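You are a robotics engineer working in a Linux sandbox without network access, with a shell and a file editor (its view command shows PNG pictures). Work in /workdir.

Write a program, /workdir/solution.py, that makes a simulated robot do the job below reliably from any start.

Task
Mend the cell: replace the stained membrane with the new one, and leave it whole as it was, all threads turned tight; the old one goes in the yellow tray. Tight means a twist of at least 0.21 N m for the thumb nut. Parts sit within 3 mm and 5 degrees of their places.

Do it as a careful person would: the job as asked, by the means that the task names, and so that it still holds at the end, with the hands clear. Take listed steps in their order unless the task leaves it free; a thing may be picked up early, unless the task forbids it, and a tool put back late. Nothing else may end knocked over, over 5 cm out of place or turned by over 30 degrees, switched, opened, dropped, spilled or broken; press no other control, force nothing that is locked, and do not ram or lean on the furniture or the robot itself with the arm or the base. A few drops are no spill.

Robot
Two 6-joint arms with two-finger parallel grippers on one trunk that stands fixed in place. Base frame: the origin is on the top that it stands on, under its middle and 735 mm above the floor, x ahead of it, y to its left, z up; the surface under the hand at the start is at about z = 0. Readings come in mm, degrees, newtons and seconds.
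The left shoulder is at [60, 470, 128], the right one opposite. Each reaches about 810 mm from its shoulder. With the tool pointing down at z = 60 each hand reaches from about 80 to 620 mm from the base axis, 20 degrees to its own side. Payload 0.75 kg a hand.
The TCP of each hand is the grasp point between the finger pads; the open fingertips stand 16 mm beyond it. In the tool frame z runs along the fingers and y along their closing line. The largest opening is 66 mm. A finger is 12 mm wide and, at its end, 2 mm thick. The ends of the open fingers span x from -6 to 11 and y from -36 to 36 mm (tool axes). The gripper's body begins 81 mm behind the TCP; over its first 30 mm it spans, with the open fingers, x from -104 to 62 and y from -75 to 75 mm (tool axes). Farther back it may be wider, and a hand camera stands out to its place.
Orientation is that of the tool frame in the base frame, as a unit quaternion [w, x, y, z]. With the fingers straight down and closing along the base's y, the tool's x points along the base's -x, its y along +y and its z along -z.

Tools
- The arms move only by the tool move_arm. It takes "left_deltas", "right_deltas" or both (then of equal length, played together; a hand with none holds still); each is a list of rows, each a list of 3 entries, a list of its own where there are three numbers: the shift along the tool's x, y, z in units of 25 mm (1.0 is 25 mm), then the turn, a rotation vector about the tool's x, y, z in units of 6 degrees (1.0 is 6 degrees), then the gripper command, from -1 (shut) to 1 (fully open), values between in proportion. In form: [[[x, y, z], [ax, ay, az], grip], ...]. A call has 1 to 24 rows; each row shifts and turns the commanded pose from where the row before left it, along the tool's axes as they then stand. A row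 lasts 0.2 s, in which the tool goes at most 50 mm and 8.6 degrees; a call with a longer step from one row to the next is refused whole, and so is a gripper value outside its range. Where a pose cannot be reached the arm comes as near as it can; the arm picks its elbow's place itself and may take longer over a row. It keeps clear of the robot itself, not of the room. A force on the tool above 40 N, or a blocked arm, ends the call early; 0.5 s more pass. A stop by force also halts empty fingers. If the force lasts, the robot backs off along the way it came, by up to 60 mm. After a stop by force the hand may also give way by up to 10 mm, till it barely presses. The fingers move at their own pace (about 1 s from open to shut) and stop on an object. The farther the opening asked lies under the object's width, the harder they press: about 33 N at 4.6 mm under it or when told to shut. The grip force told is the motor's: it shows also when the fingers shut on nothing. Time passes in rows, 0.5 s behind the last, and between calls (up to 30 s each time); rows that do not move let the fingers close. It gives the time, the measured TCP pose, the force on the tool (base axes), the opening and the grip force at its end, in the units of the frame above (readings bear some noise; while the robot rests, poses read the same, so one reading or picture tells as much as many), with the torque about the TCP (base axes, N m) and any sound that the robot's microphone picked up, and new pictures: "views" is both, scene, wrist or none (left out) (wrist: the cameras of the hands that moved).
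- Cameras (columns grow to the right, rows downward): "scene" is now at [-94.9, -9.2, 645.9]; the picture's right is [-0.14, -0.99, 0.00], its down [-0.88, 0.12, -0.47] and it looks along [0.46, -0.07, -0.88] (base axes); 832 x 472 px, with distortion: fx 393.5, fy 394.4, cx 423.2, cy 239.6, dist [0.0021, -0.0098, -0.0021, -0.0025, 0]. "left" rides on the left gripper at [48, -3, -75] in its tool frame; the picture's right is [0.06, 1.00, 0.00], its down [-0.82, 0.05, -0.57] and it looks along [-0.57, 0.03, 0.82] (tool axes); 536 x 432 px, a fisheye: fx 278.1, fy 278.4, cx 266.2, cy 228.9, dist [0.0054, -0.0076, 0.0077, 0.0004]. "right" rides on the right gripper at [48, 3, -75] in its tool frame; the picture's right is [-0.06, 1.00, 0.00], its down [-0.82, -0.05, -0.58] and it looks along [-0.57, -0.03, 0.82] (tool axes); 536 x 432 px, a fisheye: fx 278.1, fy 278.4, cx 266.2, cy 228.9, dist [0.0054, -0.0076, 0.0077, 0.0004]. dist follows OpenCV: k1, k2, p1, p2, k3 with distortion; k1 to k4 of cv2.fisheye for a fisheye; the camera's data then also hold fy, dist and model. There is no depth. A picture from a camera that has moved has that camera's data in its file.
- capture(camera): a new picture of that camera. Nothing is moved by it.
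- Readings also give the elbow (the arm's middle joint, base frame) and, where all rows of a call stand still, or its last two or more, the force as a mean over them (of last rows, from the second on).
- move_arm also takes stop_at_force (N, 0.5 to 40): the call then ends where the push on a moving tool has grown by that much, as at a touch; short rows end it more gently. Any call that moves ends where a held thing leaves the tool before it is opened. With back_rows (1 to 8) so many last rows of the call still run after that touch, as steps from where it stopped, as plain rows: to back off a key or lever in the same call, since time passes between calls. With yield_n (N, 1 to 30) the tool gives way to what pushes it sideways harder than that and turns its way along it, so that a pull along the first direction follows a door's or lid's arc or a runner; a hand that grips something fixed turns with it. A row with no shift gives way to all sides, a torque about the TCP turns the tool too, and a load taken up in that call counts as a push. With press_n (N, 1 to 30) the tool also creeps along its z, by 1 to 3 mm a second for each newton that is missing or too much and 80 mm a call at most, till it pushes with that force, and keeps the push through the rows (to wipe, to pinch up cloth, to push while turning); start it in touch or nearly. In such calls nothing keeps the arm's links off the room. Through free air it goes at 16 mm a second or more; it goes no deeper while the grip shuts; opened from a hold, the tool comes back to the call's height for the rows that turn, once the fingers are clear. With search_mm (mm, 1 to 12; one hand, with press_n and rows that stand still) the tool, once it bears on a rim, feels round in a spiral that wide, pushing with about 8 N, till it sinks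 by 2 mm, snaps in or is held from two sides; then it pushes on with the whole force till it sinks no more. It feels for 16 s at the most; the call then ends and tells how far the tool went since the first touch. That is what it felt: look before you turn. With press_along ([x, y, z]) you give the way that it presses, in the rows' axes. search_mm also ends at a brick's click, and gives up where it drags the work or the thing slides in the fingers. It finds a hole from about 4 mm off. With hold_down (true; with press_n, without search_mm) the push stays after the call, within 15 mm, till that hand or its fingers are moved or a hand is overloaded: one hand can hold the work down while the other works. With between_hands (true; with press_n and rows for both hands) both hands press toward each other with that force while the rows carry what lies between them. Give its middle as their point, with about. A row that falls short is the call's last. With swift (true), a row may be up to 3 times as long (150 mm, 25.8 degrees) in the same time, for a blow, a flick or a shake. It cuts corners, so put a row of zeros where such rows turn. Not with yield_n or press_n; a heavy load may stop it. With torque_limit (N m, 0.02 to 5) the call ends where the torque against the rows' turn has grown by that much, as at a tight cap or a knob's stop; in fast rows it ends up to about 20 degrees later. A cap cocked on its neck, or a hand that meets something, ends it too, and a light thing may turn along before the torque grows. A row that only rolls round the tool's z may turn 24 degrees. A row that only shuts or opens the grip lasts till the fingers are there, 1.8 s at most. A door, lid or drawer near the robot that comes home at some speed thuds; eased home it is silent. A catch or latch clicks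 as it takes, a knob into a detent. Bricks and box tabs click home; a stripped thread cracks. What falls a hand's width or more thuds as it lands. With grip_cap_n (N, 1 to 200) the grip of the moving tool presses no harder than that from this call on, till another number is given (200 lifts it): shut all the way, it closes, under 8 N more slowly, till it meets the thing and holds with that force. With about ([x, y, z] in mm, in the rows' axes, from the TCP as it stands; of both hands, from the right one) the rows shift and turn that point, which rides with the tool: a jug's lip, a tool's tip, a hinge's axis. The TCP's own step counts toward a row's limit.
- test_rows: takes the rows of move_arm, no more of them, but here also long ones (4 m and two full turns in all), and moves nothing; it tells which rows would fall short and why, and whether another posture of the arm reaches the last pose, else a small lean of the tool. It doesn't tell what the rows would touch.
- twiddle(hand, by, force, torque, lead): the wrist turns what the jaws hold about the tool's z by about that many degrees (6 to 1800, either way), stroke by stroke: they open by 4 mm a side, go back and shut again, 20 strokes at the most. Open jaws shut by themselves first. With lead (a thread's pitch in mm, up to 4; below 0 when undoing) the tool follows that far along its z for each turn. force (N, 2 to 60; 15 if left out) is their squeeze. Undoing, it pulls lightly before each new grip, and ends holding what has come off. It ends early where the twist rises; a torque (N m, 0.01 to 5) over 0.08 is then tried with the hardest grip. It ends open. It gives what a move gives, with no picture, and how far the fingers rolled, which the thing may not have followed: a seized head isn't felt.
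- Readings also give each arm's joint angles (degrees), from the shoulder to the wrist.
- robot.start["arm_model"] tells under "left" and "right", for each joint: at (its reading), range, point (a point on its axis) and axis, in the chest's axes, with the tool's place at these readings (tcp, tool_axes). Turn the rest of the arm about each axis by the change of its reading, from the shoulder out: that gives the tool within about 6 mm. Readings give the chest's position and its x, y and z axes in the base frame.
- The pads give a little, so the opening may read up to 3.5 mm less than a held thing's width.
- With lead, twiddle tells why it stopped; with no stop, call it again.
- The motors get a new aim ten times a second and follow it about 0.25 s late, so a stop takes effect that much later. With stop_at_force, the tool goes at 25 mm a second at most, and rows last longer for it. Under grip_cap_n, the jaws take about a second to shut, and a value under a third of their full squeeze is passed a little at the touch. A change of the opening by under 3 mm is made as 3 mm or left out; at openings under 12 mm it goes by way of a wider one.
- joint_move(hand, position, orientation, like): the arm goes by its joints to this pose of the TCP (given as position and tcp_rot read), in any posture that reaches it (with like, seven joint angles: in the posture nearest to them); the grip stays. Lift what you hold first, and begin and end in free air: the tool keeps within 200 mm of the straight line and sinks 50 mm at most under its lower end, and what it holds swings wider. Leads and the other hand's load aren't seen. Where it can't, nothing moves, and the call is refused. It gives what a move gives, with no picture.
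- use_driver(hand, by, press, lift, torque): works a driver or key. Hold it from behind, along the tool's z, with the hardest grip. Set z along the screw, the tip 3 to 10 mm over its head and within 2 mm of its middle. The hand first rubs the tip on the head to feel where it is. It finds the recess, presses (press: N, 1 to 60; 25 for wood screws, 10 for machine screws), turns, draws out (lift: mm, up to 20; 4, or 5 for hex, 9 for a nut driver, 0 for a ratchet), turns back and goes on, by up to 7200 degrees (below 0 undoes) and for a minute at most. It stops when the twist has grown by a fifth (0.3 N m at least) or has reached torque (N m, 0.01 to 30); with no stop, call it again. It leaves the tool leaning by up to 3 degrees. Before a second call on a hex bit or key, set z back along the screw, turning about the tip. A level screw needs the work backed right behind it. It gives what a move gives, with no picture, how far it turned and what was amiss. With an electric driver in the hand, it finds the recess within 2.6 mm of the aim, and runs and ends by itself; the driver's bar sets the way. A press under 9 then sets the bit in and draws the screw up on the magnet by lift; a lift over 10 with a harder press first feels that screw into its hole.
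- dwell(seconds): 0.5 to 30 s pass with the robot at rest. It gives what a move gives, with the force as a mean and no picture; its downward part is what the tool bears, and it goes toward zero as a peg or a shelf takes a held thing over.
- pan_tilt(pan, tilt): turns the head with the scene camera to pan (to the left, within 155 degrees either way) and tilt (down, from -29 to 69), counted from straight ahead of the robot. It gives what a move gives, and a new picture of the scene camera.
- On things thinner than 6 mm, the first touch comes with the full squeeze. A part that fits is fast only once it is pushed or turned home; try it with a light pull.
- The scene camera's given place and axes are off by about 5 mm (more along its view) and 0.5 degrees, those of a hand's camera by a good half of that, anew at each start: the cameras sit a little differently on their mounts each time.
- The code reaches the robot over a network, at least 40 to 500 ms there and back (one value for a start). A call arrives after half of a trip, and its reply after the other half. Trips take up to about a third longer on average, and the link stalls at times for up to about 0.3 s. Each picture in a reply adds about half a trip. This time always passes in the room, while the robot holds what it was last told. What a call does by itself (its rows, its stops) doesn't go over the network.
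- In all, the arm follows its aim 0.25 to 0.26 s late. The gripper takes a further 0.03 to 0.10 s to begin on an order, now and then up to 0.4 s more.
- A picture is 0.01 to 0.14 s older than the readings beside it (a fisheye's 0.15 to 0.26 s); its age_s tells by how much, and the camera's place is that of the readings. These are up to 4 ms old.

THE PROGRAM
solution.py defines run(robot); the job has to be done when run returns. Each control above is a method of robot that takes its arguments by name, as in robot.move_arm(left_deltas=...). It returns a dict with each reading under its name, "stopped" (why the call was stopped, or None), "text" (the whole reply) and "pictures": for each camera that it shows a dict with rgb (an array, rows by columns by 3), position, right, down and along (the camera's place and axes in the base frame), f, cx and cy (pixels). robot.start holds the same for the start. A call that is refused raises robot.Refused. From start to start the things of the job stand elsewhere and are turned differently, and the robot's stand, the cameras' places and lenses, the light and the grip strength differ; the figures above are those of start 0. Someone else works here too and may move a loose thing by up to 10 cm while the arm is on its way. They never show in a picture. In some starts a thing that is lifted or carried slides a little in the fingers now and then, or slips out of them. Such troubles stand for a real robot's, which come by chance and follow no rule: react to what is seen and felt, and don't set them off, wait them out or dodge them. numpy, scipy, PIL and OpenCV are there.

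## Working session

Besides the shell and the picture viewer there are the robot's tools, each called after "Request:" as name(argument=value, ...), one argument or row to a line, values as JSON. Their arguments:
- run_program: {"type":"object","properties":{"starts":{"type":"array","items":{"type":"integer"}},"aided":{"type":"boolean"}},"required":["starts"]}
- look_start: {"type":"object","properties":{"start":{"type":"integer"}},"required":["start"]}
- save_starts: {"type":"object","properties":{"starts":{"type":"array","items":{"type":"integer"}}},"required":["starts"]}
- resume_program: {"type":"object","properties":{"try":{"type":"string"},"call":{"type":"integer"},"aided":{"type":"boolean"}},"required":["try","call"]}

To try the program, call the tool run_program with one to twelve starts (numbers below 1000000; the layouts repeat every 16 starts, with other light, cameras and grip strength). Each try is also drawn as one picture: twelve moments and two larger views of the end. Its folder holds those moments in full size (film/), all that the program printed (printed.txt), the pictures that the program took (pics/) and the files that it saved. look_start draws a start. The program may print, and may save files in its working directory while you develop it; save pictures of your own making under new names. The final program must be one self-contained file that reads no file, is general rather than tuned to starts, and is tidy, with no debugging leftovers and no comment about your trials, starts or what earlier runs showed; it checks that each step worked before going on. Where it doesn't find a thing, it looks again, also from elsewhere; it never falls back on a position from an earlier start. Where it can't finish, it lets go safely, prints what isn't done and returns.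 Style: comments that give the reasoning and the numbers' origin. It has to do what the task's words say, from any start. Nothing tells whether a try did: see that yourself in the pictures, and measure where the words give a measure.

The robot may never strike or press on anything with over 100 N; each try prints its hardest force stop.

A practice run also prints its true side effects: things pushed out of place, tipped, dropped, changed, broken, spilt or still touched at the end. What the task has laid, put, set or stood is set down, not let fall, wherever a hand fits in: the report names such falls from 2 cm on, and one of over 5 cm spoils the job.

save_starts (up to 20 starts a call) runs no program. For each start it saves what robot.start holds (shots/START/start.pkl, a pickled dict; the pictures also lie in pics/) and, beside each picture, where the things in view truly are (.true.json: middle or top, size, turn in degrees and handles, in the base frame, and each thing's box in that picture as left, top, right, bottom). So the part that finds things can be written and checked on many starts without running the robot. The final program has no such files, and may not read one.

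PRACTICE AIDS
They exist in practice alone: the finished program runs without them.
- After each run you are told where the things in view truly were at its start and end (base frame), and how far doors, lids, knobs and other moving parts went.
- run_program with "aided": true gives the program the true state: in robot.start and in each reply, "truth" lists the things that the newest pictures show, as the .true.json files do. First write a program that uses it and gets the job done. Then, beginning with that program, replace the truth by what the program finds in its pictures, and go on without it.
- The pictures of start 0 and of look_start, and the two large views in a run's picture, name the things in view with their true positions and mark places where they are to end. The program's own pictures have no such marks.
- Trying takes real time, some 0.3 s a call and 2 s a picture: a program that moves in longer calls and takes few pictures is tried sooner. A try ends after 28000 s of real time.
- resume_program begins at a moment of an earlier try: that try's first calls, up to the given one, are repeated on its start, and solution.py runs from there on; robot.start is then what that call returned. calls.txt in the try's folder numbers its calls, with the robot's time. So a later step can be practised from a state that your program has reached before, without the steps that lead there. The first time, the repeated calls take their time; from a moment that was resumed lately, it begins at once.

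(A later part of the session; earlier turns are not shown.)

View /workdir/pics/ov1.png

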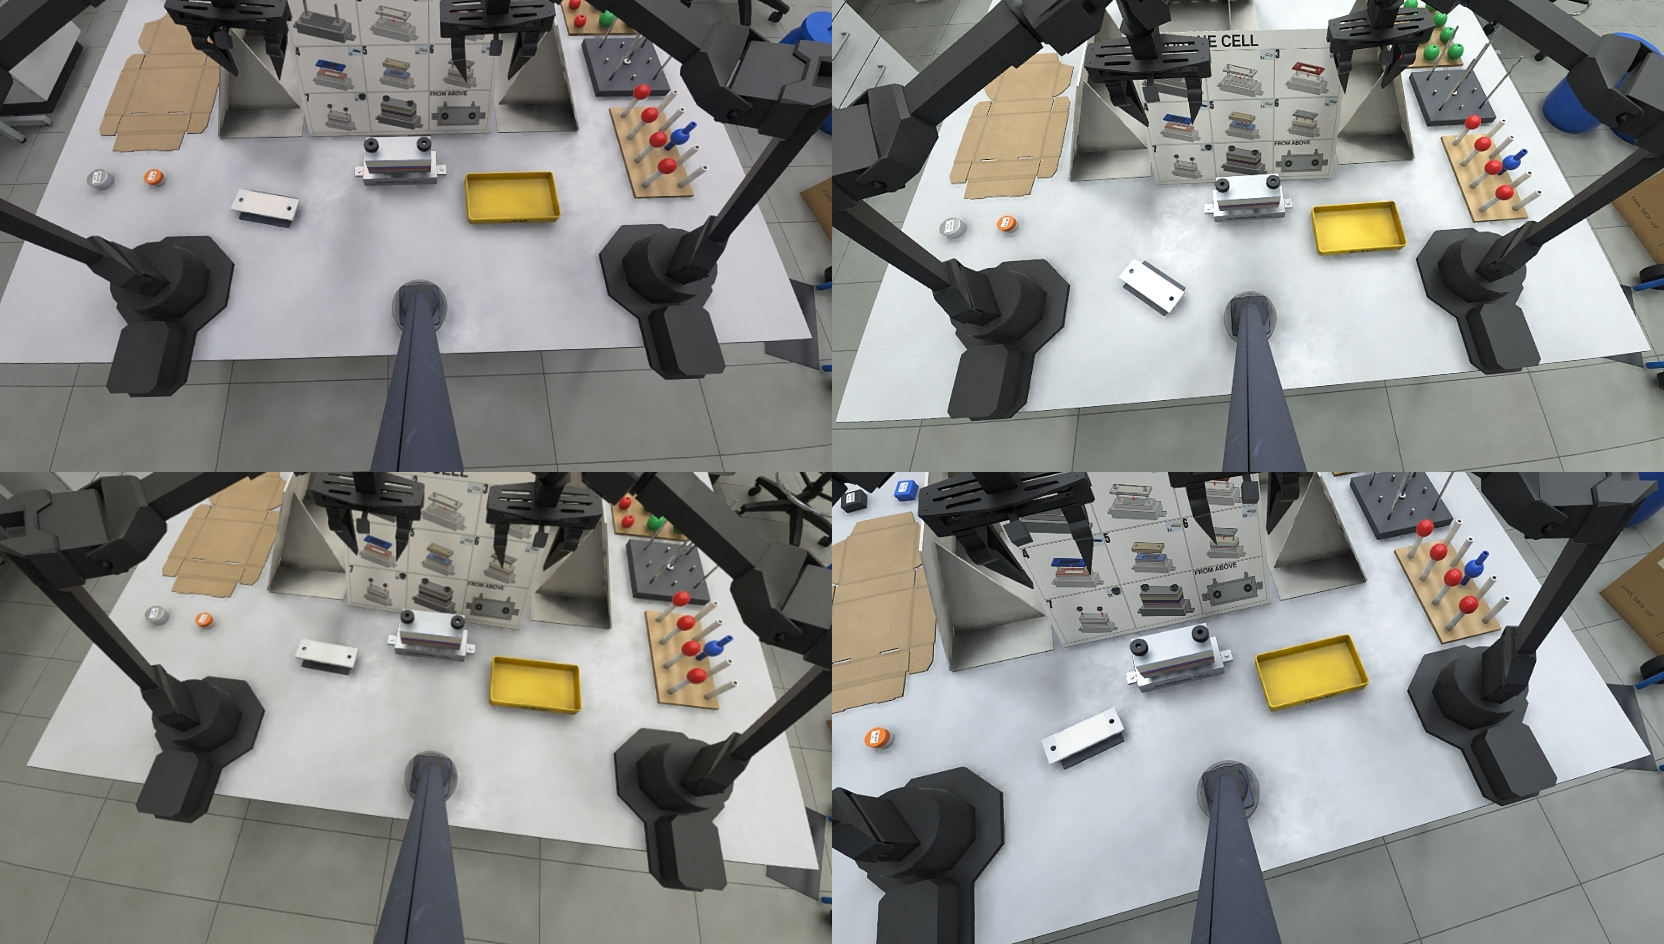

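View /workdir/pics/ov2.png

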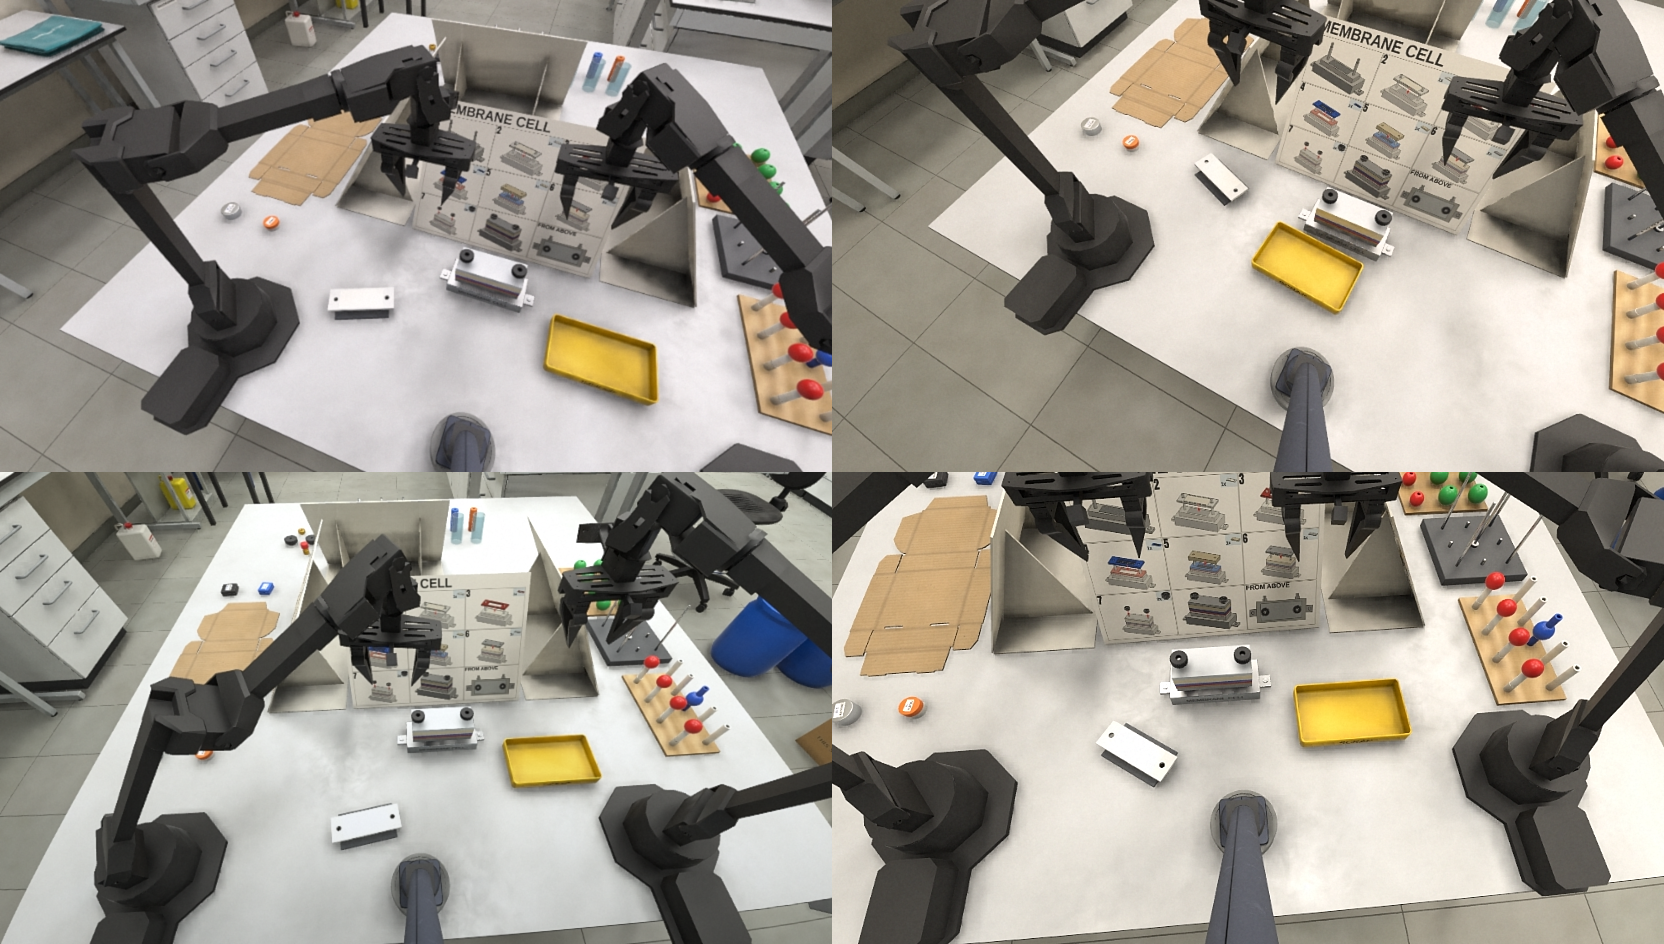

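View /workdir/pics/ov3.png

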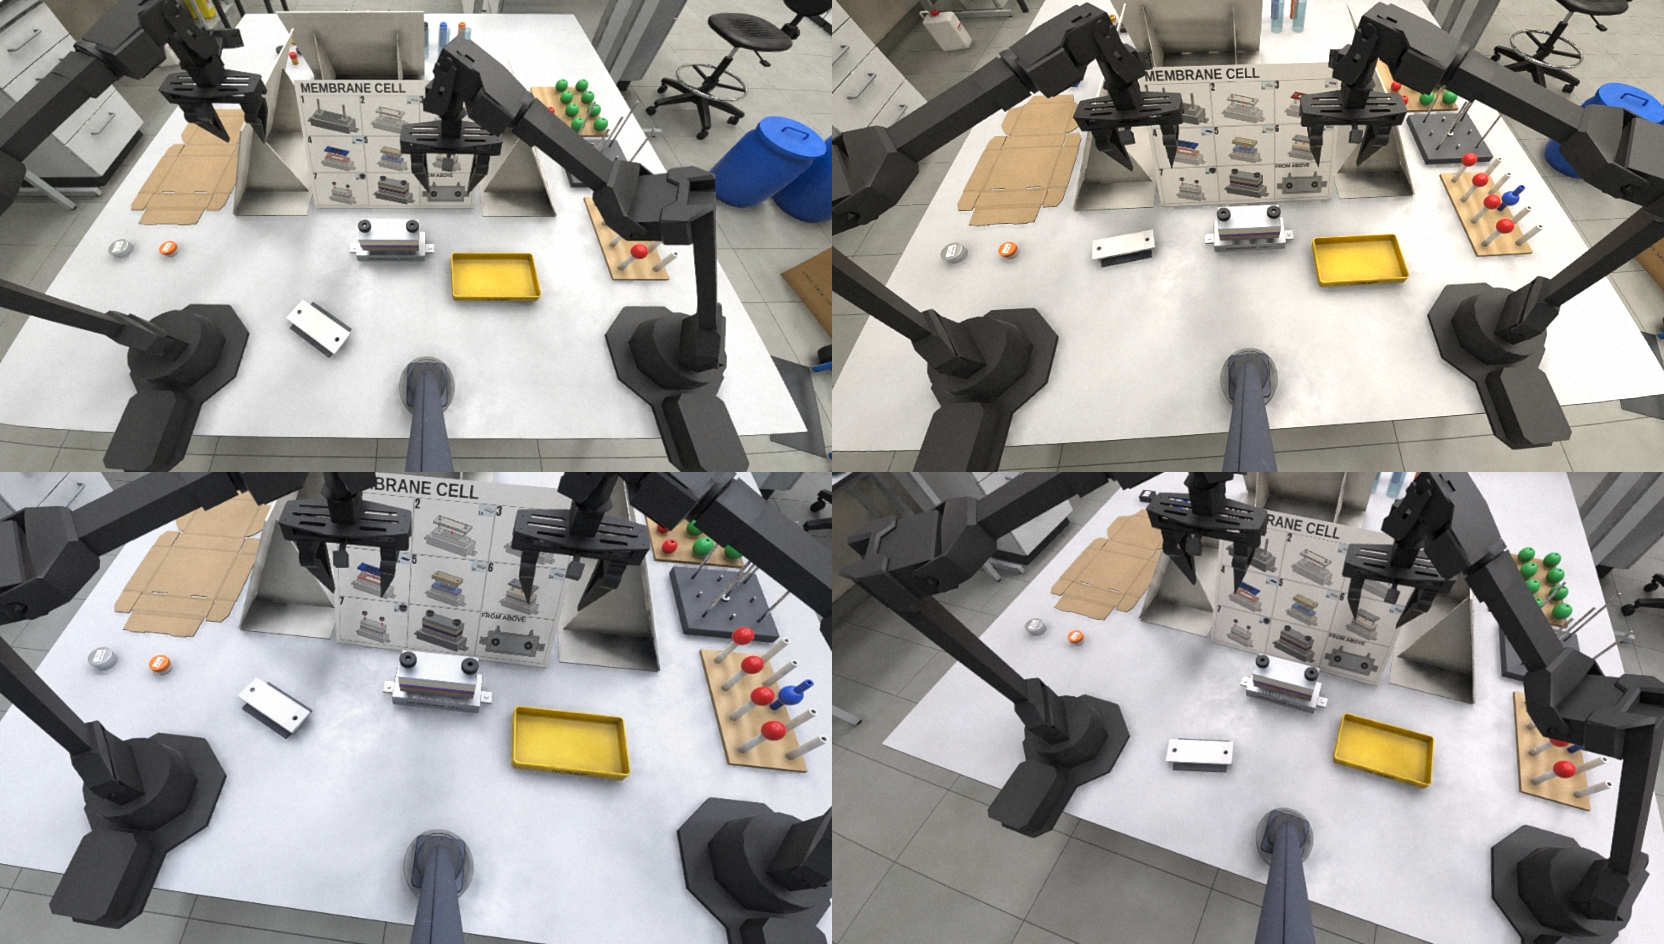

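```bash
mkdir -p /workdir/dev; cd /workdir; cat > dev/base0.py <<'EOF'
import numpy as np, pickle, time
from scipy.spatial.transform import Rotation as Rot
np.set_printoptions(precision=2, suppress=True, linewidth=200)
def quatR(q): return Rot.from_quat([q[1],q[2],q[3],q[0]]).as_matrix()
def down(yaw, lean=0.0):
    # tool x points along azimuth yaw
    c,s=np.cos(np.radians(yaw)),np.sin(np.radians(yaw))
    R=np.array([[c,s,0],[s,-c,0],[0,0,-1.0]])
    return R@Rot.from_euler('y',lean,degrees=True).as_matrix()
class Arm:
    def __init__(s,robot,side):
        s.robot,s.side=robot,side
        s.read(robot.start); s.cp=s.p.copy(); s.cR=s.R.copy(); s.grip=1.0
    def read(s,r):
        s.r=r
        s.p=np.array(r[s.side+'_position'],float); s.R=quatR(r[s.side+'_tcp_rot'])
        s.f=np.array(r[s.side+'_ft_force']); s.m=np.array(r[s.side+'_moment']); s.open=r[s.side+'_opening']
    def rows(s,p,R,step=30,ang=7):
        rv=Rot.from_matrix(s.cR.T@R).as_rotvec()
        n=int(max(1,np.ceil(np.linalg.norm(p-s.cp)/step),np.ceil(np.degrees(np.linalg.norm(rv))/ang)))
        out=[];Rk=s.cR
        d=(p-s.cp)/n
        for k in range(n):
            out.append([list(Rk.T@d/25),list(np.degrees(rv)/n/6),s.grip]); Rk=Rk@Rot.from_rotvec(rv/n).as_matrix()
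        return out
    def go(s,p,R=None,step=30,ang=7,still=0,**kw):
        p=np.array(p,float); R=s.cR if R is None else R
        rows=s.rows(p,R,step,ang)+[[[0,0,0],[0,0,0],s.grip]]*still
        for i in range(0,len(rows),24):
            r=s.robot.move_arm(**{s.side+'_deltas':rows[i:i+24]},**kw); s.read(r)
            if r['stopped']: print('STOP',r['stopped']); break
        s.cp,s.cR=p,R
        s.show()
        return r
    def show(s,tag=''):
        print(tag,s.side,'t',s.r['time_s'],'cmd',s.cp,'err',s.p-s.cp,'rot',np.degrees(Rot.from_matrix(s.R@s.cR.T).as_rotvec()),'F',s.f,'M',s.m,'open',s.open,'q',s.r[s.side+'_joint angles'])
EOF
cat dev/base0.py > solution.py; cat >> solution.py <<'EOF'
def run(robot):
    log=[]
    A=Arm(robot,'right'); L=Arm(robot,'left')
    L.go([200,330,270])
    r=A.go([280,-200,250],down(-90)); print(r['text']); print(r.keys())
    def snap(c='right'):
        r=robot.capture(camera=c); log.append(r); return r
    r=snap(); print(r['text']); print(r.keys())
    A.go([310,-65,200]);snap()
    A.go([310,-65,150]);snap()
    A.go([310,-65,150],still=3);
    A.go([310,-65,150],still=3);
    A.go([310,-65,130]);snap();snap('scene')
    A.go([310,-117,135]);snap()
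    for k in range(8): A.go(A.cp+[0,1,0])
    for k in range(8): A.go(A.cp+[1,0,0])
    for k in range(8): A.go(A.cp+[0,0,1])
    A.go([230,-65,140],down(180));snap()
    A.go([230,-65,90],down(180,-25));snap()
    A.go([230,-65,60],down(180,-25));snap()
    A.go([230,-65,200],down(180,-25));
    A.go([330,-65,220],down(180,-25));snap()
    pickle.dump(log,open('log.pkl','wb'))
EOF
```

```text
(no output)
```

Request:
run_program(
  starts=[0],
  aided=true,
)

```text
start 0: the program ran to its end; ended at 53 s after 47 calls; force stops 0; side effects: none; picture: runs/002_start0/film.png
truly, at the start (base frame, mm): new membrane middle [153.0, 152.0, 21.0], turned -56.0 degrees; seal frame middle [310.0, -65.0, 51.0], turned -90.0 degrees; feed spacer middle [310.0, -65.0, 57.0], turned -90.0 degrees; cover block middle [310.0, -65.0, 69.0], turned -90.0 degrees; clamp plate middle [310.0, -65.0, 81.0], turned -90.0 degrees; thumb nut middle [310.0, -13.0, 93.0], turned -90.0 degrees; thumb nut middle [310.0, -117.0, 93.0], turned -90.0 degrees; stained membrane middle [310.0, -65.0, 45.0], turned -90.0 degrees; yellow tray inside top [230.0, -300.0, 4.0], turned -90.0 degrees; cell leaflet middle [488.0, -63.0, 133.0], turned -89.0 degrees; tray middle [230.0, -300.0, 14.0], turned -90.0 degrees; membrane rest middle [153.0, 152.0, 9.0], turned -56.0 degrees; model leaflet middle [620.0, -391.0, 133.0], turned 0.0 degrees; oxygen stem middle [382.0, -600.0, 53.0], turned 90.0 degrees; oxygen stem middle [318.0, -600.0, 53.0], turned 90.0 degrees; oxygen stem middle [445.0, -600.0, 53.0], turned 90.0 degrees
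truly, at the end (base frame, mm): new membrane middle [153.0, 152.0, 21.0], turned -56.0 degrees; seal frame middle [310.0, -65.0, 51.0], turned -90.0 degrees; feed spacer middle [310.0, -65.0, 57.0], turned -90.0 degrees; cover block middle [310.0, -65.0, 69.0], turned -90.0 degrees; clamp plate middle [310.0, -65.0, 81.0], turned -90.0 degrees; thumb nut middle [310.0, -13.0, 93.0], turned -90.0 degrees; thumb nut middle [310.0, -117.0, 93.0], turned -90.0 degrees; stained membrane middle [310.0, -65.0, 45.0], turned -90.0 degrees; yellow tray inside top [230.0, -300.0, 4.0], turned -90.0 degrees; cell leaflet middle [488.0, -63.0, 133.0], turned -89.0 degrees; desiccant pot middle [300.0, 470.0, 10.0], turned 175.0 degrees; membrane rest middle [153.0, 152.0, 9.0], turned -56.0 degrees; tray middle [230.0, -300.0, 14.0], turned -90.0 degrees; powder tin middle [300.0, 590.0, 10.0], turned -170.0 degrees; brown sample box right front ear middle [456.0, 414.0, 2.0], turned to -0.0 degrees (shut 90.0, open 0.0); brown sample box inner wall middle [403.0, 520.0, 2.0], turned to 0.0 degrees (shut 90.0, open 0.0)
truly, parts that move: brown sample box right front ear turns from 90 (shut) to 0 (open) degrees: -0 at the start, -0 to -0 on the way, -0 at the end; brown sample box inner wall turns from 90 (shut) to 0 (open) degrees: 0 at the start, 0 to 0 on the way, 0 at the end
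0.4, 78.4, -35.0]
 right t 33.8 cmd [ 318. -109.  135.] err [-3.  -0.9 -0.4] rot [-0.32 -0.16 -0.08] F [-7.  -7.8 -2.1] M [ 0.06  0.04 -0.04] open 66.0 q [54.9, 17.8, 0.0, 84.0, -0.4, 78.4, -35.0]
 right t 34.9 cmd [ 318. -109.  136.] err [-1.9 -1.2 -0.7] rot [-0.32 -0.16 -0.  ] F [-7.  -8.3 -3.1] M [ 0.06 -0.06 -0.08] open 66.0 q [54.7, 17.8, 0.0, 83.9, -0.4, 78.5, -35.2]
 right t 35.9 cmd [ 318. -109.  137.] err [-1.9 -1.3 -1.4] rot [-0.32 -0.16 -0.  ] F [-6.7 -8.  -2.3] M [ 0.13 -0.06 -0.11] open 66.0 q [54.7, 17.8, 0.0, 83.8, -0.4, 78.6, -35.2]
 right t 36.9 cmd [ 318. -109.  138.] err [-2.  -1.2 -1.3] rot [-0.41 -0.08 -0.  ] F [-6.6 -7.4 -3.6] M [ 0.11 -0.09 -0.06] open 66.0 q [54.7, 17.8, 0.0, 83.6, -0.4, 78.9, -35.2]
 right t 37.9 cmd [ 318. -109.  139.] err [-2.3 -1.6 -2. ] rot [-0.65 -0.   -0.  ] F [-5.1 -7.1 -4. ] M [ 0.14 -0.05 -0.07] open 66.0 q [54.7, 17.8, 0.0, 83.5, -0.4, 79.1, -35.2]
 right t 38.9 cmd [ 318. -109.  140.] err [-1.6 -1.  -1.6] rot [-0.41 -0.24 -0.  ] F [-5.4 -6.  -2.5] M [ 0.11 -0.05 -0.01] open 66.0 q [54.7, 17.8, 0.0, 83.2, -0.4, 79.3, -35.2]
 right t 39.9 cmd [ 318. -109.  141.] err [-1.6 -1.1 -2.4] rot [-0.41 -0.08 -0.  ] F [-4.9 -6.5 -3.3] M [ 0.12 -0.07 -0.05] open 66.0 q [54.7, 17.8, 0.0, 83.2, -0.4, 79.3, -35.2]
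 right t 41.0 cmd [ 318. -109.  142.] err [-1.7 -1.  -3. ] rot [-0.49 -0.16 -0.  ] F [-5.  -6.5 -2.9] M [ 0.07 -0.09 -0.05] open 66.0 q [54.7, 17.8, 0.0, 83.1, -0.4, 79.5, -35.2]
 right t 42.0 cmd [ 318. -109.  143.] err [-1.2 -0.4 -2. ] rot [-0.41 -0.08 -0.16] F [-4.6 -7.5 -1.7] M [ 0.1  -0.04 -0.06] open 66.0 q [54.7, 17.8, 0.0, 82.7, -0.4, 79.8, -35.2]
 right t 45.4 cmd [230. -65. 140.] err [ 2.4 -0.3 -5. ] rot [-1.03  0.    0.34] F [ 0.2  0.3 -1.9] M [ 0.14 -0.02  0.05] open 66.0 q [67.1, 18.0, 0.0, 83.6, -0.4, 79.3, 66.8]
 right t 47.5 cmd [230. -65.  90.] err [1.7 0.8 0.6] rot [-0.31 -0.07 -0.19] F [2.1 5.  1.5] M [-0.1   0.05 -0.03] open 66.0 q [78.0, 16.9, 0.0, 98.0, -27.8, 62.9, 90.4]
 right t 49.0 cmd [230. -65.  60.] err [2.6 1.9 4.5] rot [ 0.14 -0.54 -0.09] F [1.  1.4 3.5] M [-0.05  0.08 -0.02] open 66.0 q [78.0, 19.1, 0.0, 100.3, -29.5, 58.5, 93.2]
 right t 51.2 cmd [230. -65. 200.] err [  1.9  -2.3 -12.4] rot [-1.5  -0.29 -0.1 ] F [ 0.3  0.3 -4.9] M [ 0.08 -0.11 -0.05] open 66.0 q [78.0, 11.9, 0.0, 86.0, -25.5, 79.3, 82.0]
 right t 52.8 cmd [330. -65. 220.] err [-0.4 -1.7  0.2] rot [-0.56 -0.18 -0.12] F [-4.9 -9.7 -4.5] M [ 0.07 -0.1  -0.04] open 66.0 q [65.5, 17.1, 0.0, 72.2, -23.3, 80.9, 67.2]
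```

```bash
cd /workdir; ls -R runs/002_start0 | head -70; cat runs/002_start0/printed.txt | cut -c1-400 | head -75; head -8 runs/002_start0/calls.txt | cut -c1-300
```

```text
runs/002_start0:
calls.txt
film
film.png
log.pkl
pics
printed.txt
solution.py

runs/002_start0/film:
00_0s.png
01_6s.png
02_12s.png
03_16s.png
04_22s.png
05_27s.png
06_32s.png
07_37s.png
08_42s.png
09_47s.png
10_53s.png
11_53s.png

runs/002_start0/pics:
000_left.json
000_left.png
000_right.json
000_right.png
000_scene.json
000_scene.png
004_right.json
004_right.png
006_right.json
006_right.png
008_right.json
008_right.png
013_right.json
013_right.png
014_scene.json
014_scene.png
016_right.json
016_right.png
047_right.json
047_right.png
050_right.json
050_right.png
052_right.json
052_right.png
056_right.json
056_right.png
 left t 2.8 cmd [200. 330. 270.] err [ 0.5 -1.8  2.3] rot [-0.69 -0.46 -0.  ] F [ 2.6 -4.2  3.2] M [-0.1  -0.09  0.09] open 66.0 q [45.5, -29.2, 0.0, 109.0, -0.2, 100.6, 45.0]
 right t 6.3 cmd [ 280. -200.  250.] err [ 2.2  1.2 -2.5] rot [-0.49 -0.   -0.49] F [6.3 7.3 4.4] M [-0.14 -0.02 -0.09] open 66.0 q [50.8, -1.4, 0.0, 87.9, -0.3, 93.8, -38.8]
time_s: 6.3
left_position: [200.1, 329.3, 271.9]
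left_tcp_rot: [-0.002, 0.004, 1.0, 0.004]
left_ft_force: [2.9, -4.2, 2.9]
left_moment: [-0.1, -0.08, 0.06]
left_opening: 66.0
left_finger_force: 0.0
left_joint angles: [45.3, -29.3, 0.0, 109.1, -0.2, 100.7, 44.9]
left_elbow: [-7.0, 536.8, 419.0]
right_position: [282.2, -198.8, 247.5]
right_tcp_rot: [-0.003, -0.704, 0.71, -0.003]
right_ft_force: [6.3, 7.3, 4.4]
right_moment: [-0.14, -0.02, -0.09]
right_opening: 66.0
right_finger_force: 0.0
right_joint angles: [50.8, -1.4, 0.0, 87.9, -0.3, 93.8, -38.8]
right_elbow: [93.1, -429.0, 429.1]
right joints allow a turn about the tool's z of: [210.0, -130.0]
chest position: [0.1, -0.1, 128.0]
chest axes: [[1.0, 0.0, 0.0], [0.0, 1.0, 0.0], [0.0, 0.0, 1.0]]
head pan, tilt: [-8.1, 62.2]
dict_keys(['stopped', 'text', 'time_s', 'left_position', 'left_tcp_rot', 'left_ft_force', 'left_moment', 'left_opening', 'left_finger_force', 'left_joint angles', 'left_elbow', 'right_position', 'right_tcp_rot', 'right_ft_force', 'right_moment', 'right_opening', 'right_finger_force', 'right_joint angles', 'right_elbow', "right joints allow a turn about the tool's z of", 'chest position', 'chest ax
taken
dict_keys(['stopped', 'text', 'taken', 'truth', 'pictures'])
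 right t 8.6 cmd [310. -65. 200.] err [-0.2 -1.7 -2.4] rot [-0.24 -0.08 -0.  ] F [ -6.4 -11.7  -5.3] M [ 0.1  -0.06  0.04] open 66.0 q [58.3, 23.8, 0.0, 62.5, -0.2, 93.8, -31.7]
 right t 10.4 cmd [310. -65. 150.] err [1.9 1.7 2.8] rot [ 0.41 -0.57 -0.  ] F [0.9 0.  4.3] M [-0.09  0.12  0.05] open 66.0 q [58.3, 24.2, 0.0, 70.5, -0.2, 84.8, -31.7]
 right t 12.4 cmd [310. -65. 150.] err [1.8 0.5 1.3] rot [ 0.08 -0.57 -0.  ] F [0.9 0.2 2.8] M [-0.06  0.12  0.04] open 66.0 q [58.3, 24.2, 0.0, 70.8, -0.4, 84.7, -31.7]
 right t 14.0 cmd [310. -65. 150.] err [1.7 0.5 1. ] rot [ 0.08 -0.57 -0.  ] F [ 0.5 -0.4  3.3] M [-0.06  0.11  0.09] open 66.0 q [58.3, 24.2, 0.0, 70.8, -0.4, 84.7, -31.7]
 right t 15.1 cmd [310. -65. 130.] err [2.2 1.4 3.9] rot [ 0.32 -0.65 -0.  ] F [0.8 0.3 3.7] M [-0.06  0.12  0.03] open 66.0 q [58.3, 24.7, 0.0, 73.3, -0.4, 81.5, -31.7]
 right t 17.2 cmd [ 310. -117.  135.] err [ 2.1  3.2 -5.1] rot [-0.73  0.08 -0.16] F [6.9 9.5 1.2] M [-0.05  0.09 -0.1 ] open 66.0 q [54.9, 17.3, 0.0, 85.6, -0.4, 77.7, -34.9]
 right t 18.7 cmd [ 310. -116.  135.] err [ 1.7  1.5 -5.6] rot [-0.81  0.16 -0.16] F [5.1 7.9 0. ] M [-0.02  0.   -0.09] open 66.0 q [54.9, 17.2, 0.0, 85.8, -0.4, 77.7, -34.9]
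 right t 19.7 cmd [ 310. -115.  135.] err [ 1.6  0.4 -5.5] rot [-0.73  0.08 -0.16] F [ 2.7  4.3 -1.5] M [ 0.1  -0.02 -0.05] open 66.0 q [54.9, 17.2, 0.0, 85.8, -0.4, 77.7, -34.9]
 right t 20.7 cmd [ 310. -114.  135.] err [ 1.6 -0.6 -5.4] rot [-0.73  0.08 -0.16] F [ 3.5  4.3 -0.4] M [ 0.09 -0.05 -0.04] open 66.0 q [54.9, 17.2, 0.0, 85.8, -0.4, 77.7, -34.9]
 right t 21.7 cmd [ 310. -113.  135.] err [ 1.6 -1.6 -5.3] rot [-0.73  0.08 -0.16] F [ 1.3  1.6 -0.7] M [0.03 0.   0.  ] open 66.0 q [54.9, 17.2, 0.0, 85.8, -0.4, 77.7, -34.9]
 right t 22.7 cmd [ 310. -112.  135.] err [ 1.6 -2.6 -5.1] rot [-0.73  0.08 -0.16] F [-1.7 -2.7 -3.3] M [ 0.09 -0.07 -0.04] open 66.0 q [54.9, 17.2, 0.0, 85.8, -0.4, 77.7, -34.9]
 right t 23.7 cmd [ 310. -111.  135.] err [ 1.8 -3.3 -4.3] rot [-0.73  0.08 -0.16] F [-3.  -5.1 -3.6] M [ 0.11 -0.07  0.02] open 66.0 q [54.9, 17.2, 0.0, 85.7, -0.4, 77.8, -34.9]
 right t 24.7 cmd [ 310. -110.  135.] err [ 1.4 -3.2 -3.3] rot [-0.65 -0.   -0.  ] F [-4.9 -6.3 -2.2] M [ 0.11 -0.05  0.09] open 66.0 q [55.0, 17.2, 0.0, 85.5, -0.4, 77.9, -34.9]
 right t 25.7 cmd [ 310. -109.  135.] err [ 2.2 -3.1 -0.8] rot [-0.41 -0.08 -0.  ] F [-5.  -7.7 -2.4] M [ 0.13 -0.06  0.09] open 66.0 q [55.0, 17.2, 0.0, 85.0, -0.4, 78.1, -34.9]
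 right t 26.8 cmd [ 311. -109.  135.] err [ 0.9 -2.8 -0.7] rot [-0.41 -0.24 -0.  ] F [-3.4 -5.1 -1. ] M [0.   0.01 0.03] open 66.0 q [55.1, 17.2, 0.0, 84.9, -0.4, 78.1, -34.9]
 right t 27.8 cmd [ 312. -109.  135.] err [ 0.  -2.7 -0.6] rot [-0.41 -0.24 -0.  ] F [-3.6 -5.5 -1.3] M [0.01 0.03 0.02] open 66.0 q [55.1, 17.2, 0.0, 84.9, -0.4, 78.1, -34.9]
 right t 28.8 cmd [ 313. -109.  135.] err [-0.3 -1.7  0.1] rot [-0.32 -0.32 -0.  ] F [-6.4 -8.5 -3.2] M [ 0.11 -0.07  0.  ] open 66.0 q [55.1, 17.3, 0.0, 84.6, -0.4, 78.2, -34.9]
 right t 29.8 cmd [ 314. -109.  135.] err [-1.  -1.3 -0.1] rot [-0.32 -0.32 -0.  ] F [-7.2 -8.7 -3.6] M [ 0.14 -0.09 -0.02] open 66.0 q [55.0, 17.4, 0.0, 84.4, -0.4, 78.2, -34.9]
 right t 30.8 cmd [ 315. -109.  135.] err [-1.8 -1.2 -0.2] rot [-0.32 -0.32 -0.  ] F [-6.4 -8.3 -2.4] M [ 0.12 -0.05 -0.1 ] open 66.0 q [55.0, 17.5, 0.0, 84.4, -0.4, 78.2, -34.9]
 right t 31.8 cmd [ 316. -109.  135.] err [-2.1 -0.3 -0.5] rot [-0.32 -0.16 -0.  ] F [-7.1 -8.6 -2. ] M [ 0.12 -0.04 -0.03] open 66.0 q [55.0, 17.7, 0.0, 84.2, -0.4, 78.3, -34.9]
 right t 32.8 cmd [ 317. -109.  135.] err [-2.9 -0.5 -0.2] rot [-0.32 -0.16 -0.  ] F [-6.2 -7.9 -2.5] M [ 0.11 -0.04 -0.12] open 66.0 q [55.0, 17.7, 0.0, 84.1, -0.4, 78.4, -35.0]
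 right t 33.8 cmd [ 318. -109.  135.] err [-3.  -0.9 -0.4] rot [-0.32 -0.16 -0.08] F [-7.  -7.8 -2.1] M [ 0.06  0.04 -0.04] open 66.0 q [54.9, 17.8, 0.0, 84.0, -0.4, 78.4, -35.0]
 right t 34.9 cmd [ 318. -109.  136.] err [-1.9 -1.2 -0.7] rot [-0.32 -0.16 -0.  ] F [-7.  -8.3 -3.1] M [ 0.06 -0.06 -0.08] open 66.0 q [54.7, 17.8, 0.0, 83.9, -0.4, 78.5, -35.2]
 right t 35.9 cmd [ 318. -109.  137.] err [-1.9 -1.3 -1.4] rot [-0.32 -0.16 -0.  ] F [-6.7 -8.  -2.3] M [ 0.13 -0.06 -0.11] open 66.0 q [54.7, 17.8, 0.0, 83.8, -0.4, 78.6, -35.2]
 right t 36.9 cmd [ 318. -109.  138.] err [-2.  -1.2 -1.3] rot [-0.41 -0.08 -0.  ] F [-6.6 -7.4 -3.6] M [ 0.11 -0.09 -0.06] open 66.0 q [54.7, 17.8, 0.0, 83.6, -0.4, 78.9, -35.2]
 right t 37.9 cmd [ 318. -109.  139.] err [-2.3 -1.6 -2. ] rot [-0.65 -0.   -0.  ] F [-5.1 -7.1 -4. ] M [ 0.14 -0.05 -0.07] open 66.0 q [54.7, 17.8, 0.0, 83.5, -0.4, 79.1, -35.2]
 right t 38.9 cmd [ 318. -109.  140.] err [-1.6 -1.  -1.6] rot [-0.41 -0.24 -0.  ] F [-5.4 -6.  -2.5] M [ 0.11 -0.05 -0.01] open 66.0 q [54.7, 17.8, 0.0, 83.2, -0.4, 79.3, -35.2]
 right t 39.9 cmd [ 318. -109.  141.] err [-1.6 -1.1 -2.4] rot [-0.41 -0.08 -0.  ] F [-4.9 -6.5 -3.3] M [ 0.12 -0.07 -0.05] open 66.0 q [54.7, 17.8, 0.0, 83.2, -0.4, 79.3, -35.2]
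 right t 41.0 cmd [ 318. -109.  142.] err [-1.7 -1.  -3. ] rot [-0.49 -0.16 -0.  ] F [-5.  -6.5 -2.9] M [ 0.07 -0.09 -0.05] open 66.0 q [54.7, 17.8, 0.0, 83.1, -0.4, 79.5, -35.2]
 right t 42.0 cmd [ 318. -109.  143.] err [-1.2 -0.4 -2. ] rot [-0.41 -0.08 -0.16] F [-4.6 -7.5 -1.7] M [ 0.1  -0.04 -0.06] open 66.0 q [54.7, 17.8, 0.0, 82.7, -0.4, 79.8, -35.2]
 right t 45.4 cmd [230. -65. 140.] err [ 2.4 -0.3 -5. ] rot [-1.03  0.    0.34] F [ 0.2  0.3 -1.9] M [ 0.14 -0.02  0.05] open 66.0 q [67.1, 18.0, 0.0, 83.6, -0.4, 79.3, 66.8]
 right t 47.5 cmd [230. -65.  90.] err [1.7 0.8 0.6] rot [-0.31 -0.07 -0.19] F [2.1 5.  1.5] M [-0.1   0.05 -0.03] open 66.0 q [78.0, 16.9, 0.0, 98.0, -27.8, 62.9, 90.4]
 right t 49.0 cmd [230. -65.  60.] err [2.6 1.9 4.5] rot [ 0.14 -0.54 -0.09] F [1.  1.4 3.5] M [-0.05  0.08 -0.02] open 66.0 q [78.0, 19.1, 0.0, 100.3, -29.5, 58.5, 93.2]
 right t 51.2 cmd [230. -65. 200.] err [  1.9  -2.3 -12.4] rot [-1.5  -0.29 -0.1 ] F [ 0.3  0.3 -4.9] M [ 0.08 -0.11 -0.05] open 66.0 q [78.0, 11.9, 0.0, 86.0, -25.5, 79.3, 82.0]
 right t 52.8 cmd [330. -65. 220.] err [-0.4 -1.7  0.2] rot [-0.56 -0.18 -0.12] F [-4.9 -9.7 -4.5] M [ 0.07 -0.1  -0.04] open 66.0 q [65.5, 17.1, 0.0, 72.2, -23.3, 80.9, 67.2]
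1 2.8 s move_arm
2 6.3 s move_arm
3 6.5 s capture
4 8.6 s move_arm
5 8.9 s capture
6 10.4 s move_arm
7 10.7 s capture
8 12.4 s move_arm
```

```bash
cd /workdir; cat > dev/mont.py <<'EOF'
import sys
from PIL import Image, ImageDraw
out=sys.argv[1]; cols=int(sys.argv[2]); sc=float(sys.argv[3]); fs=sys.argv[4:]
ims=[Image.open(f).convert('RGB') for f in fs]
w=int(max(i.width for i in ims)*sc); h=int(max(i.height for i in ims)*sc)
W=Image.new('RGB',(w*cols,h*((len(ims)+cols-1)//cols)))
for k,(i,f) in enumerate(zip(ims,fs)):
    i=i.resize((int(i.width*sc),int(i.height*sc)),Image.LANCZOS)
    ImageDraw.Draw(i).text((4,4),f.split('/')[-1],fill=(255,0,255))
    W.paste(i,(w*(k%cols),h*(k//cols)))
W.save(out)
EOF
P=runs/002_start0/pics; python3 dev/mont.py pics/m.png 3 1.1 $P/006_right.png $P/008_right.png $P/013_right.png $P/016_right.png $P/047_right.png $P/050_right.png $P/052_right.png $P/056_right.png $P/004_right.png
```

```text
(no output)
```

View /workdir/pics/m.png

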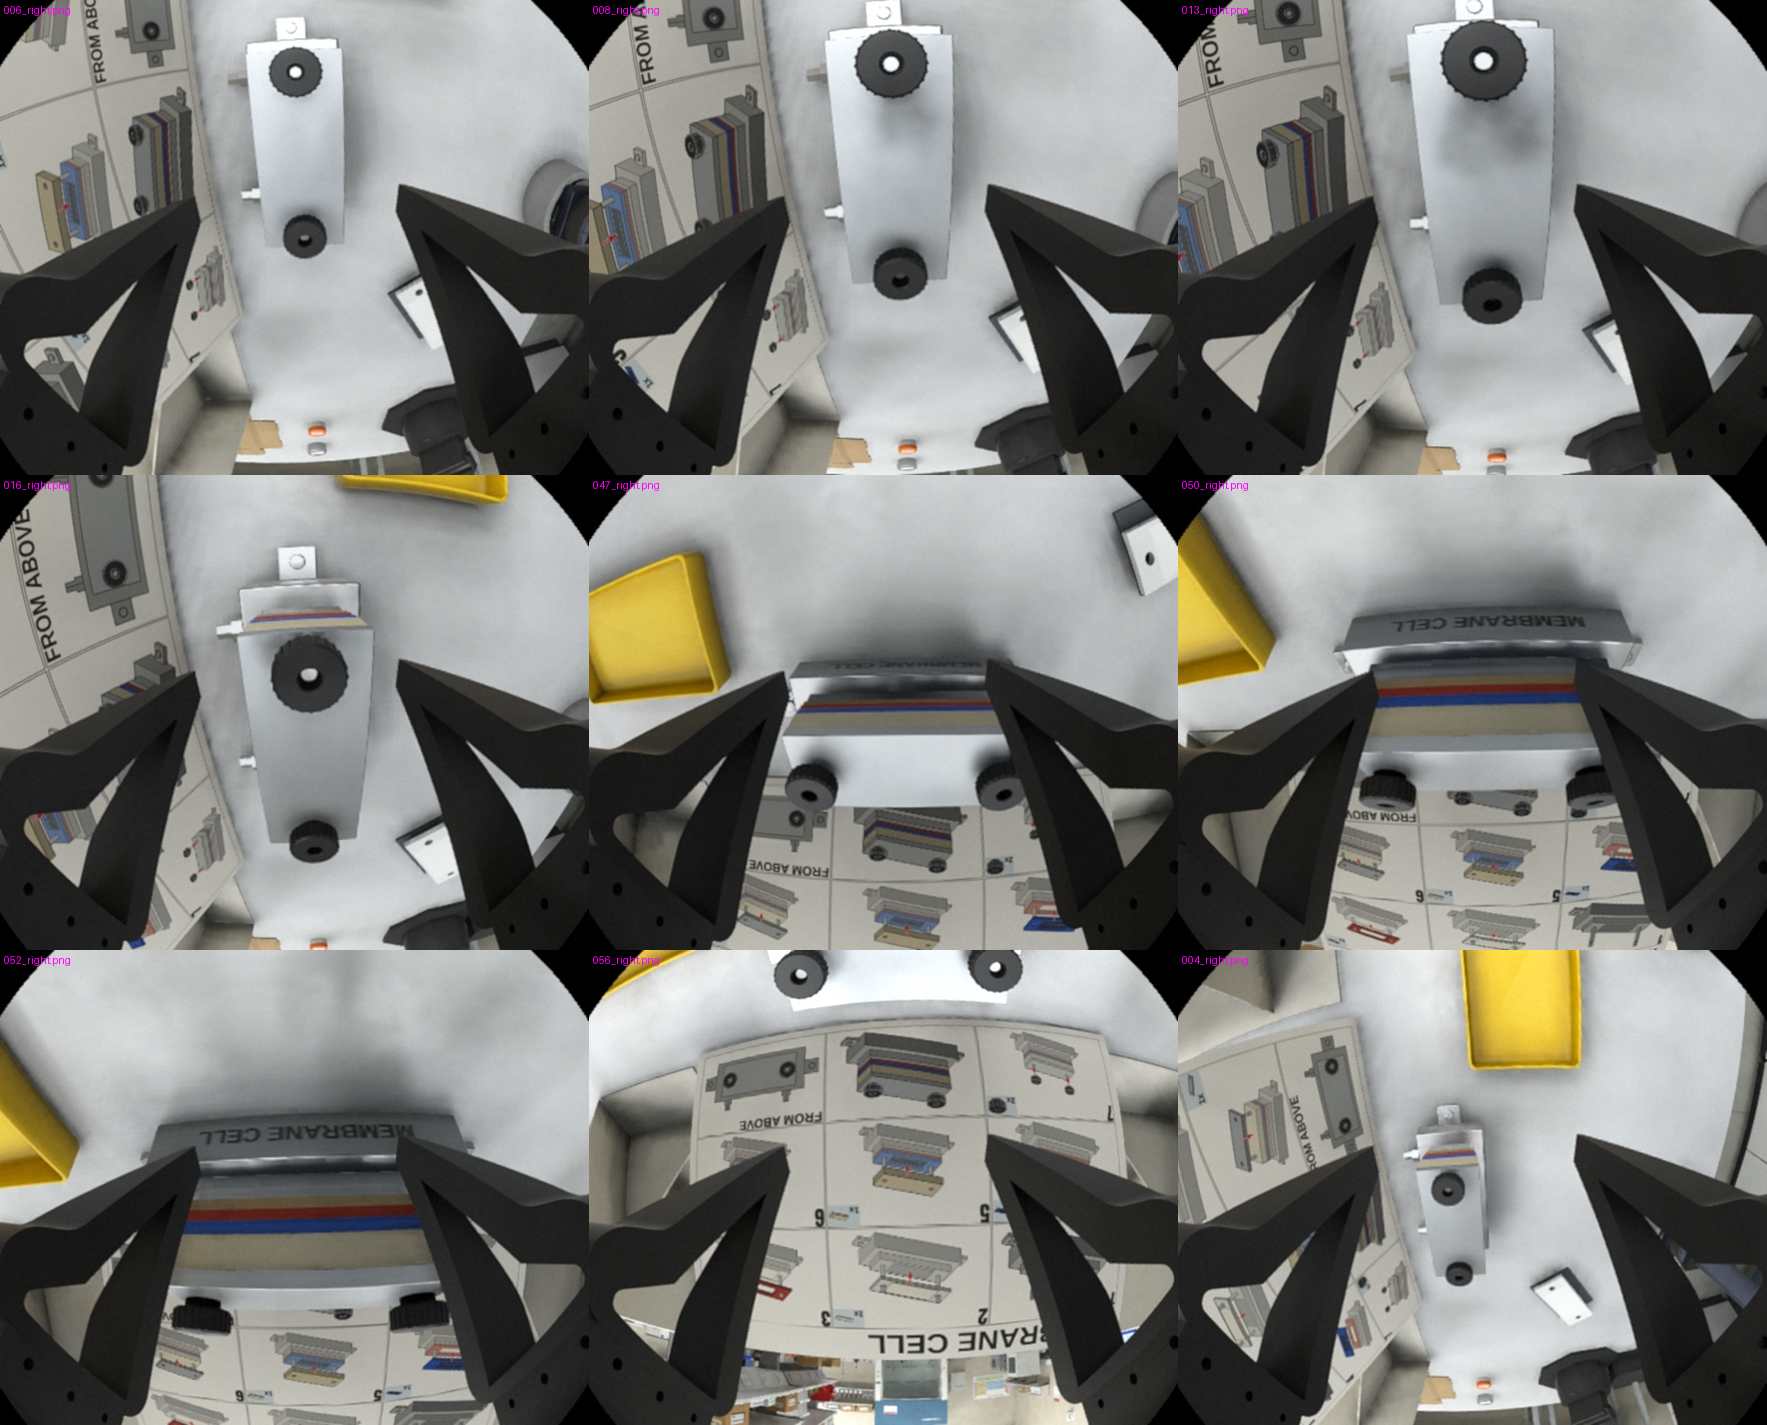

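```bash
cd /workdir; python3 -c "
from PIL import Image
a=Image.open('runs/002_start0/pics/056_right.png').rotate(180).crop((80,60,460,400)).resize((380*3,340*3),Image.LANCZOS)
b=Image.open('shots/3/pics/000_scene.png').crop((260,30,530,220)).resize((270*3,190*3),Image.LANCZOS)
c=Image.open('runs/002_start0/pics/052_right.png').rotate(180).crop((110,70,430,290)).resize((320*2,220*2),Image.LANCZOS)
W=Image.new('RGB',(1140+810,1020));W.paste(a,(0,0));W.paste(b,(1140,0));W.paste(c,(1140,570));W.save('pics/m.png')"
```

```text
(no output)
```

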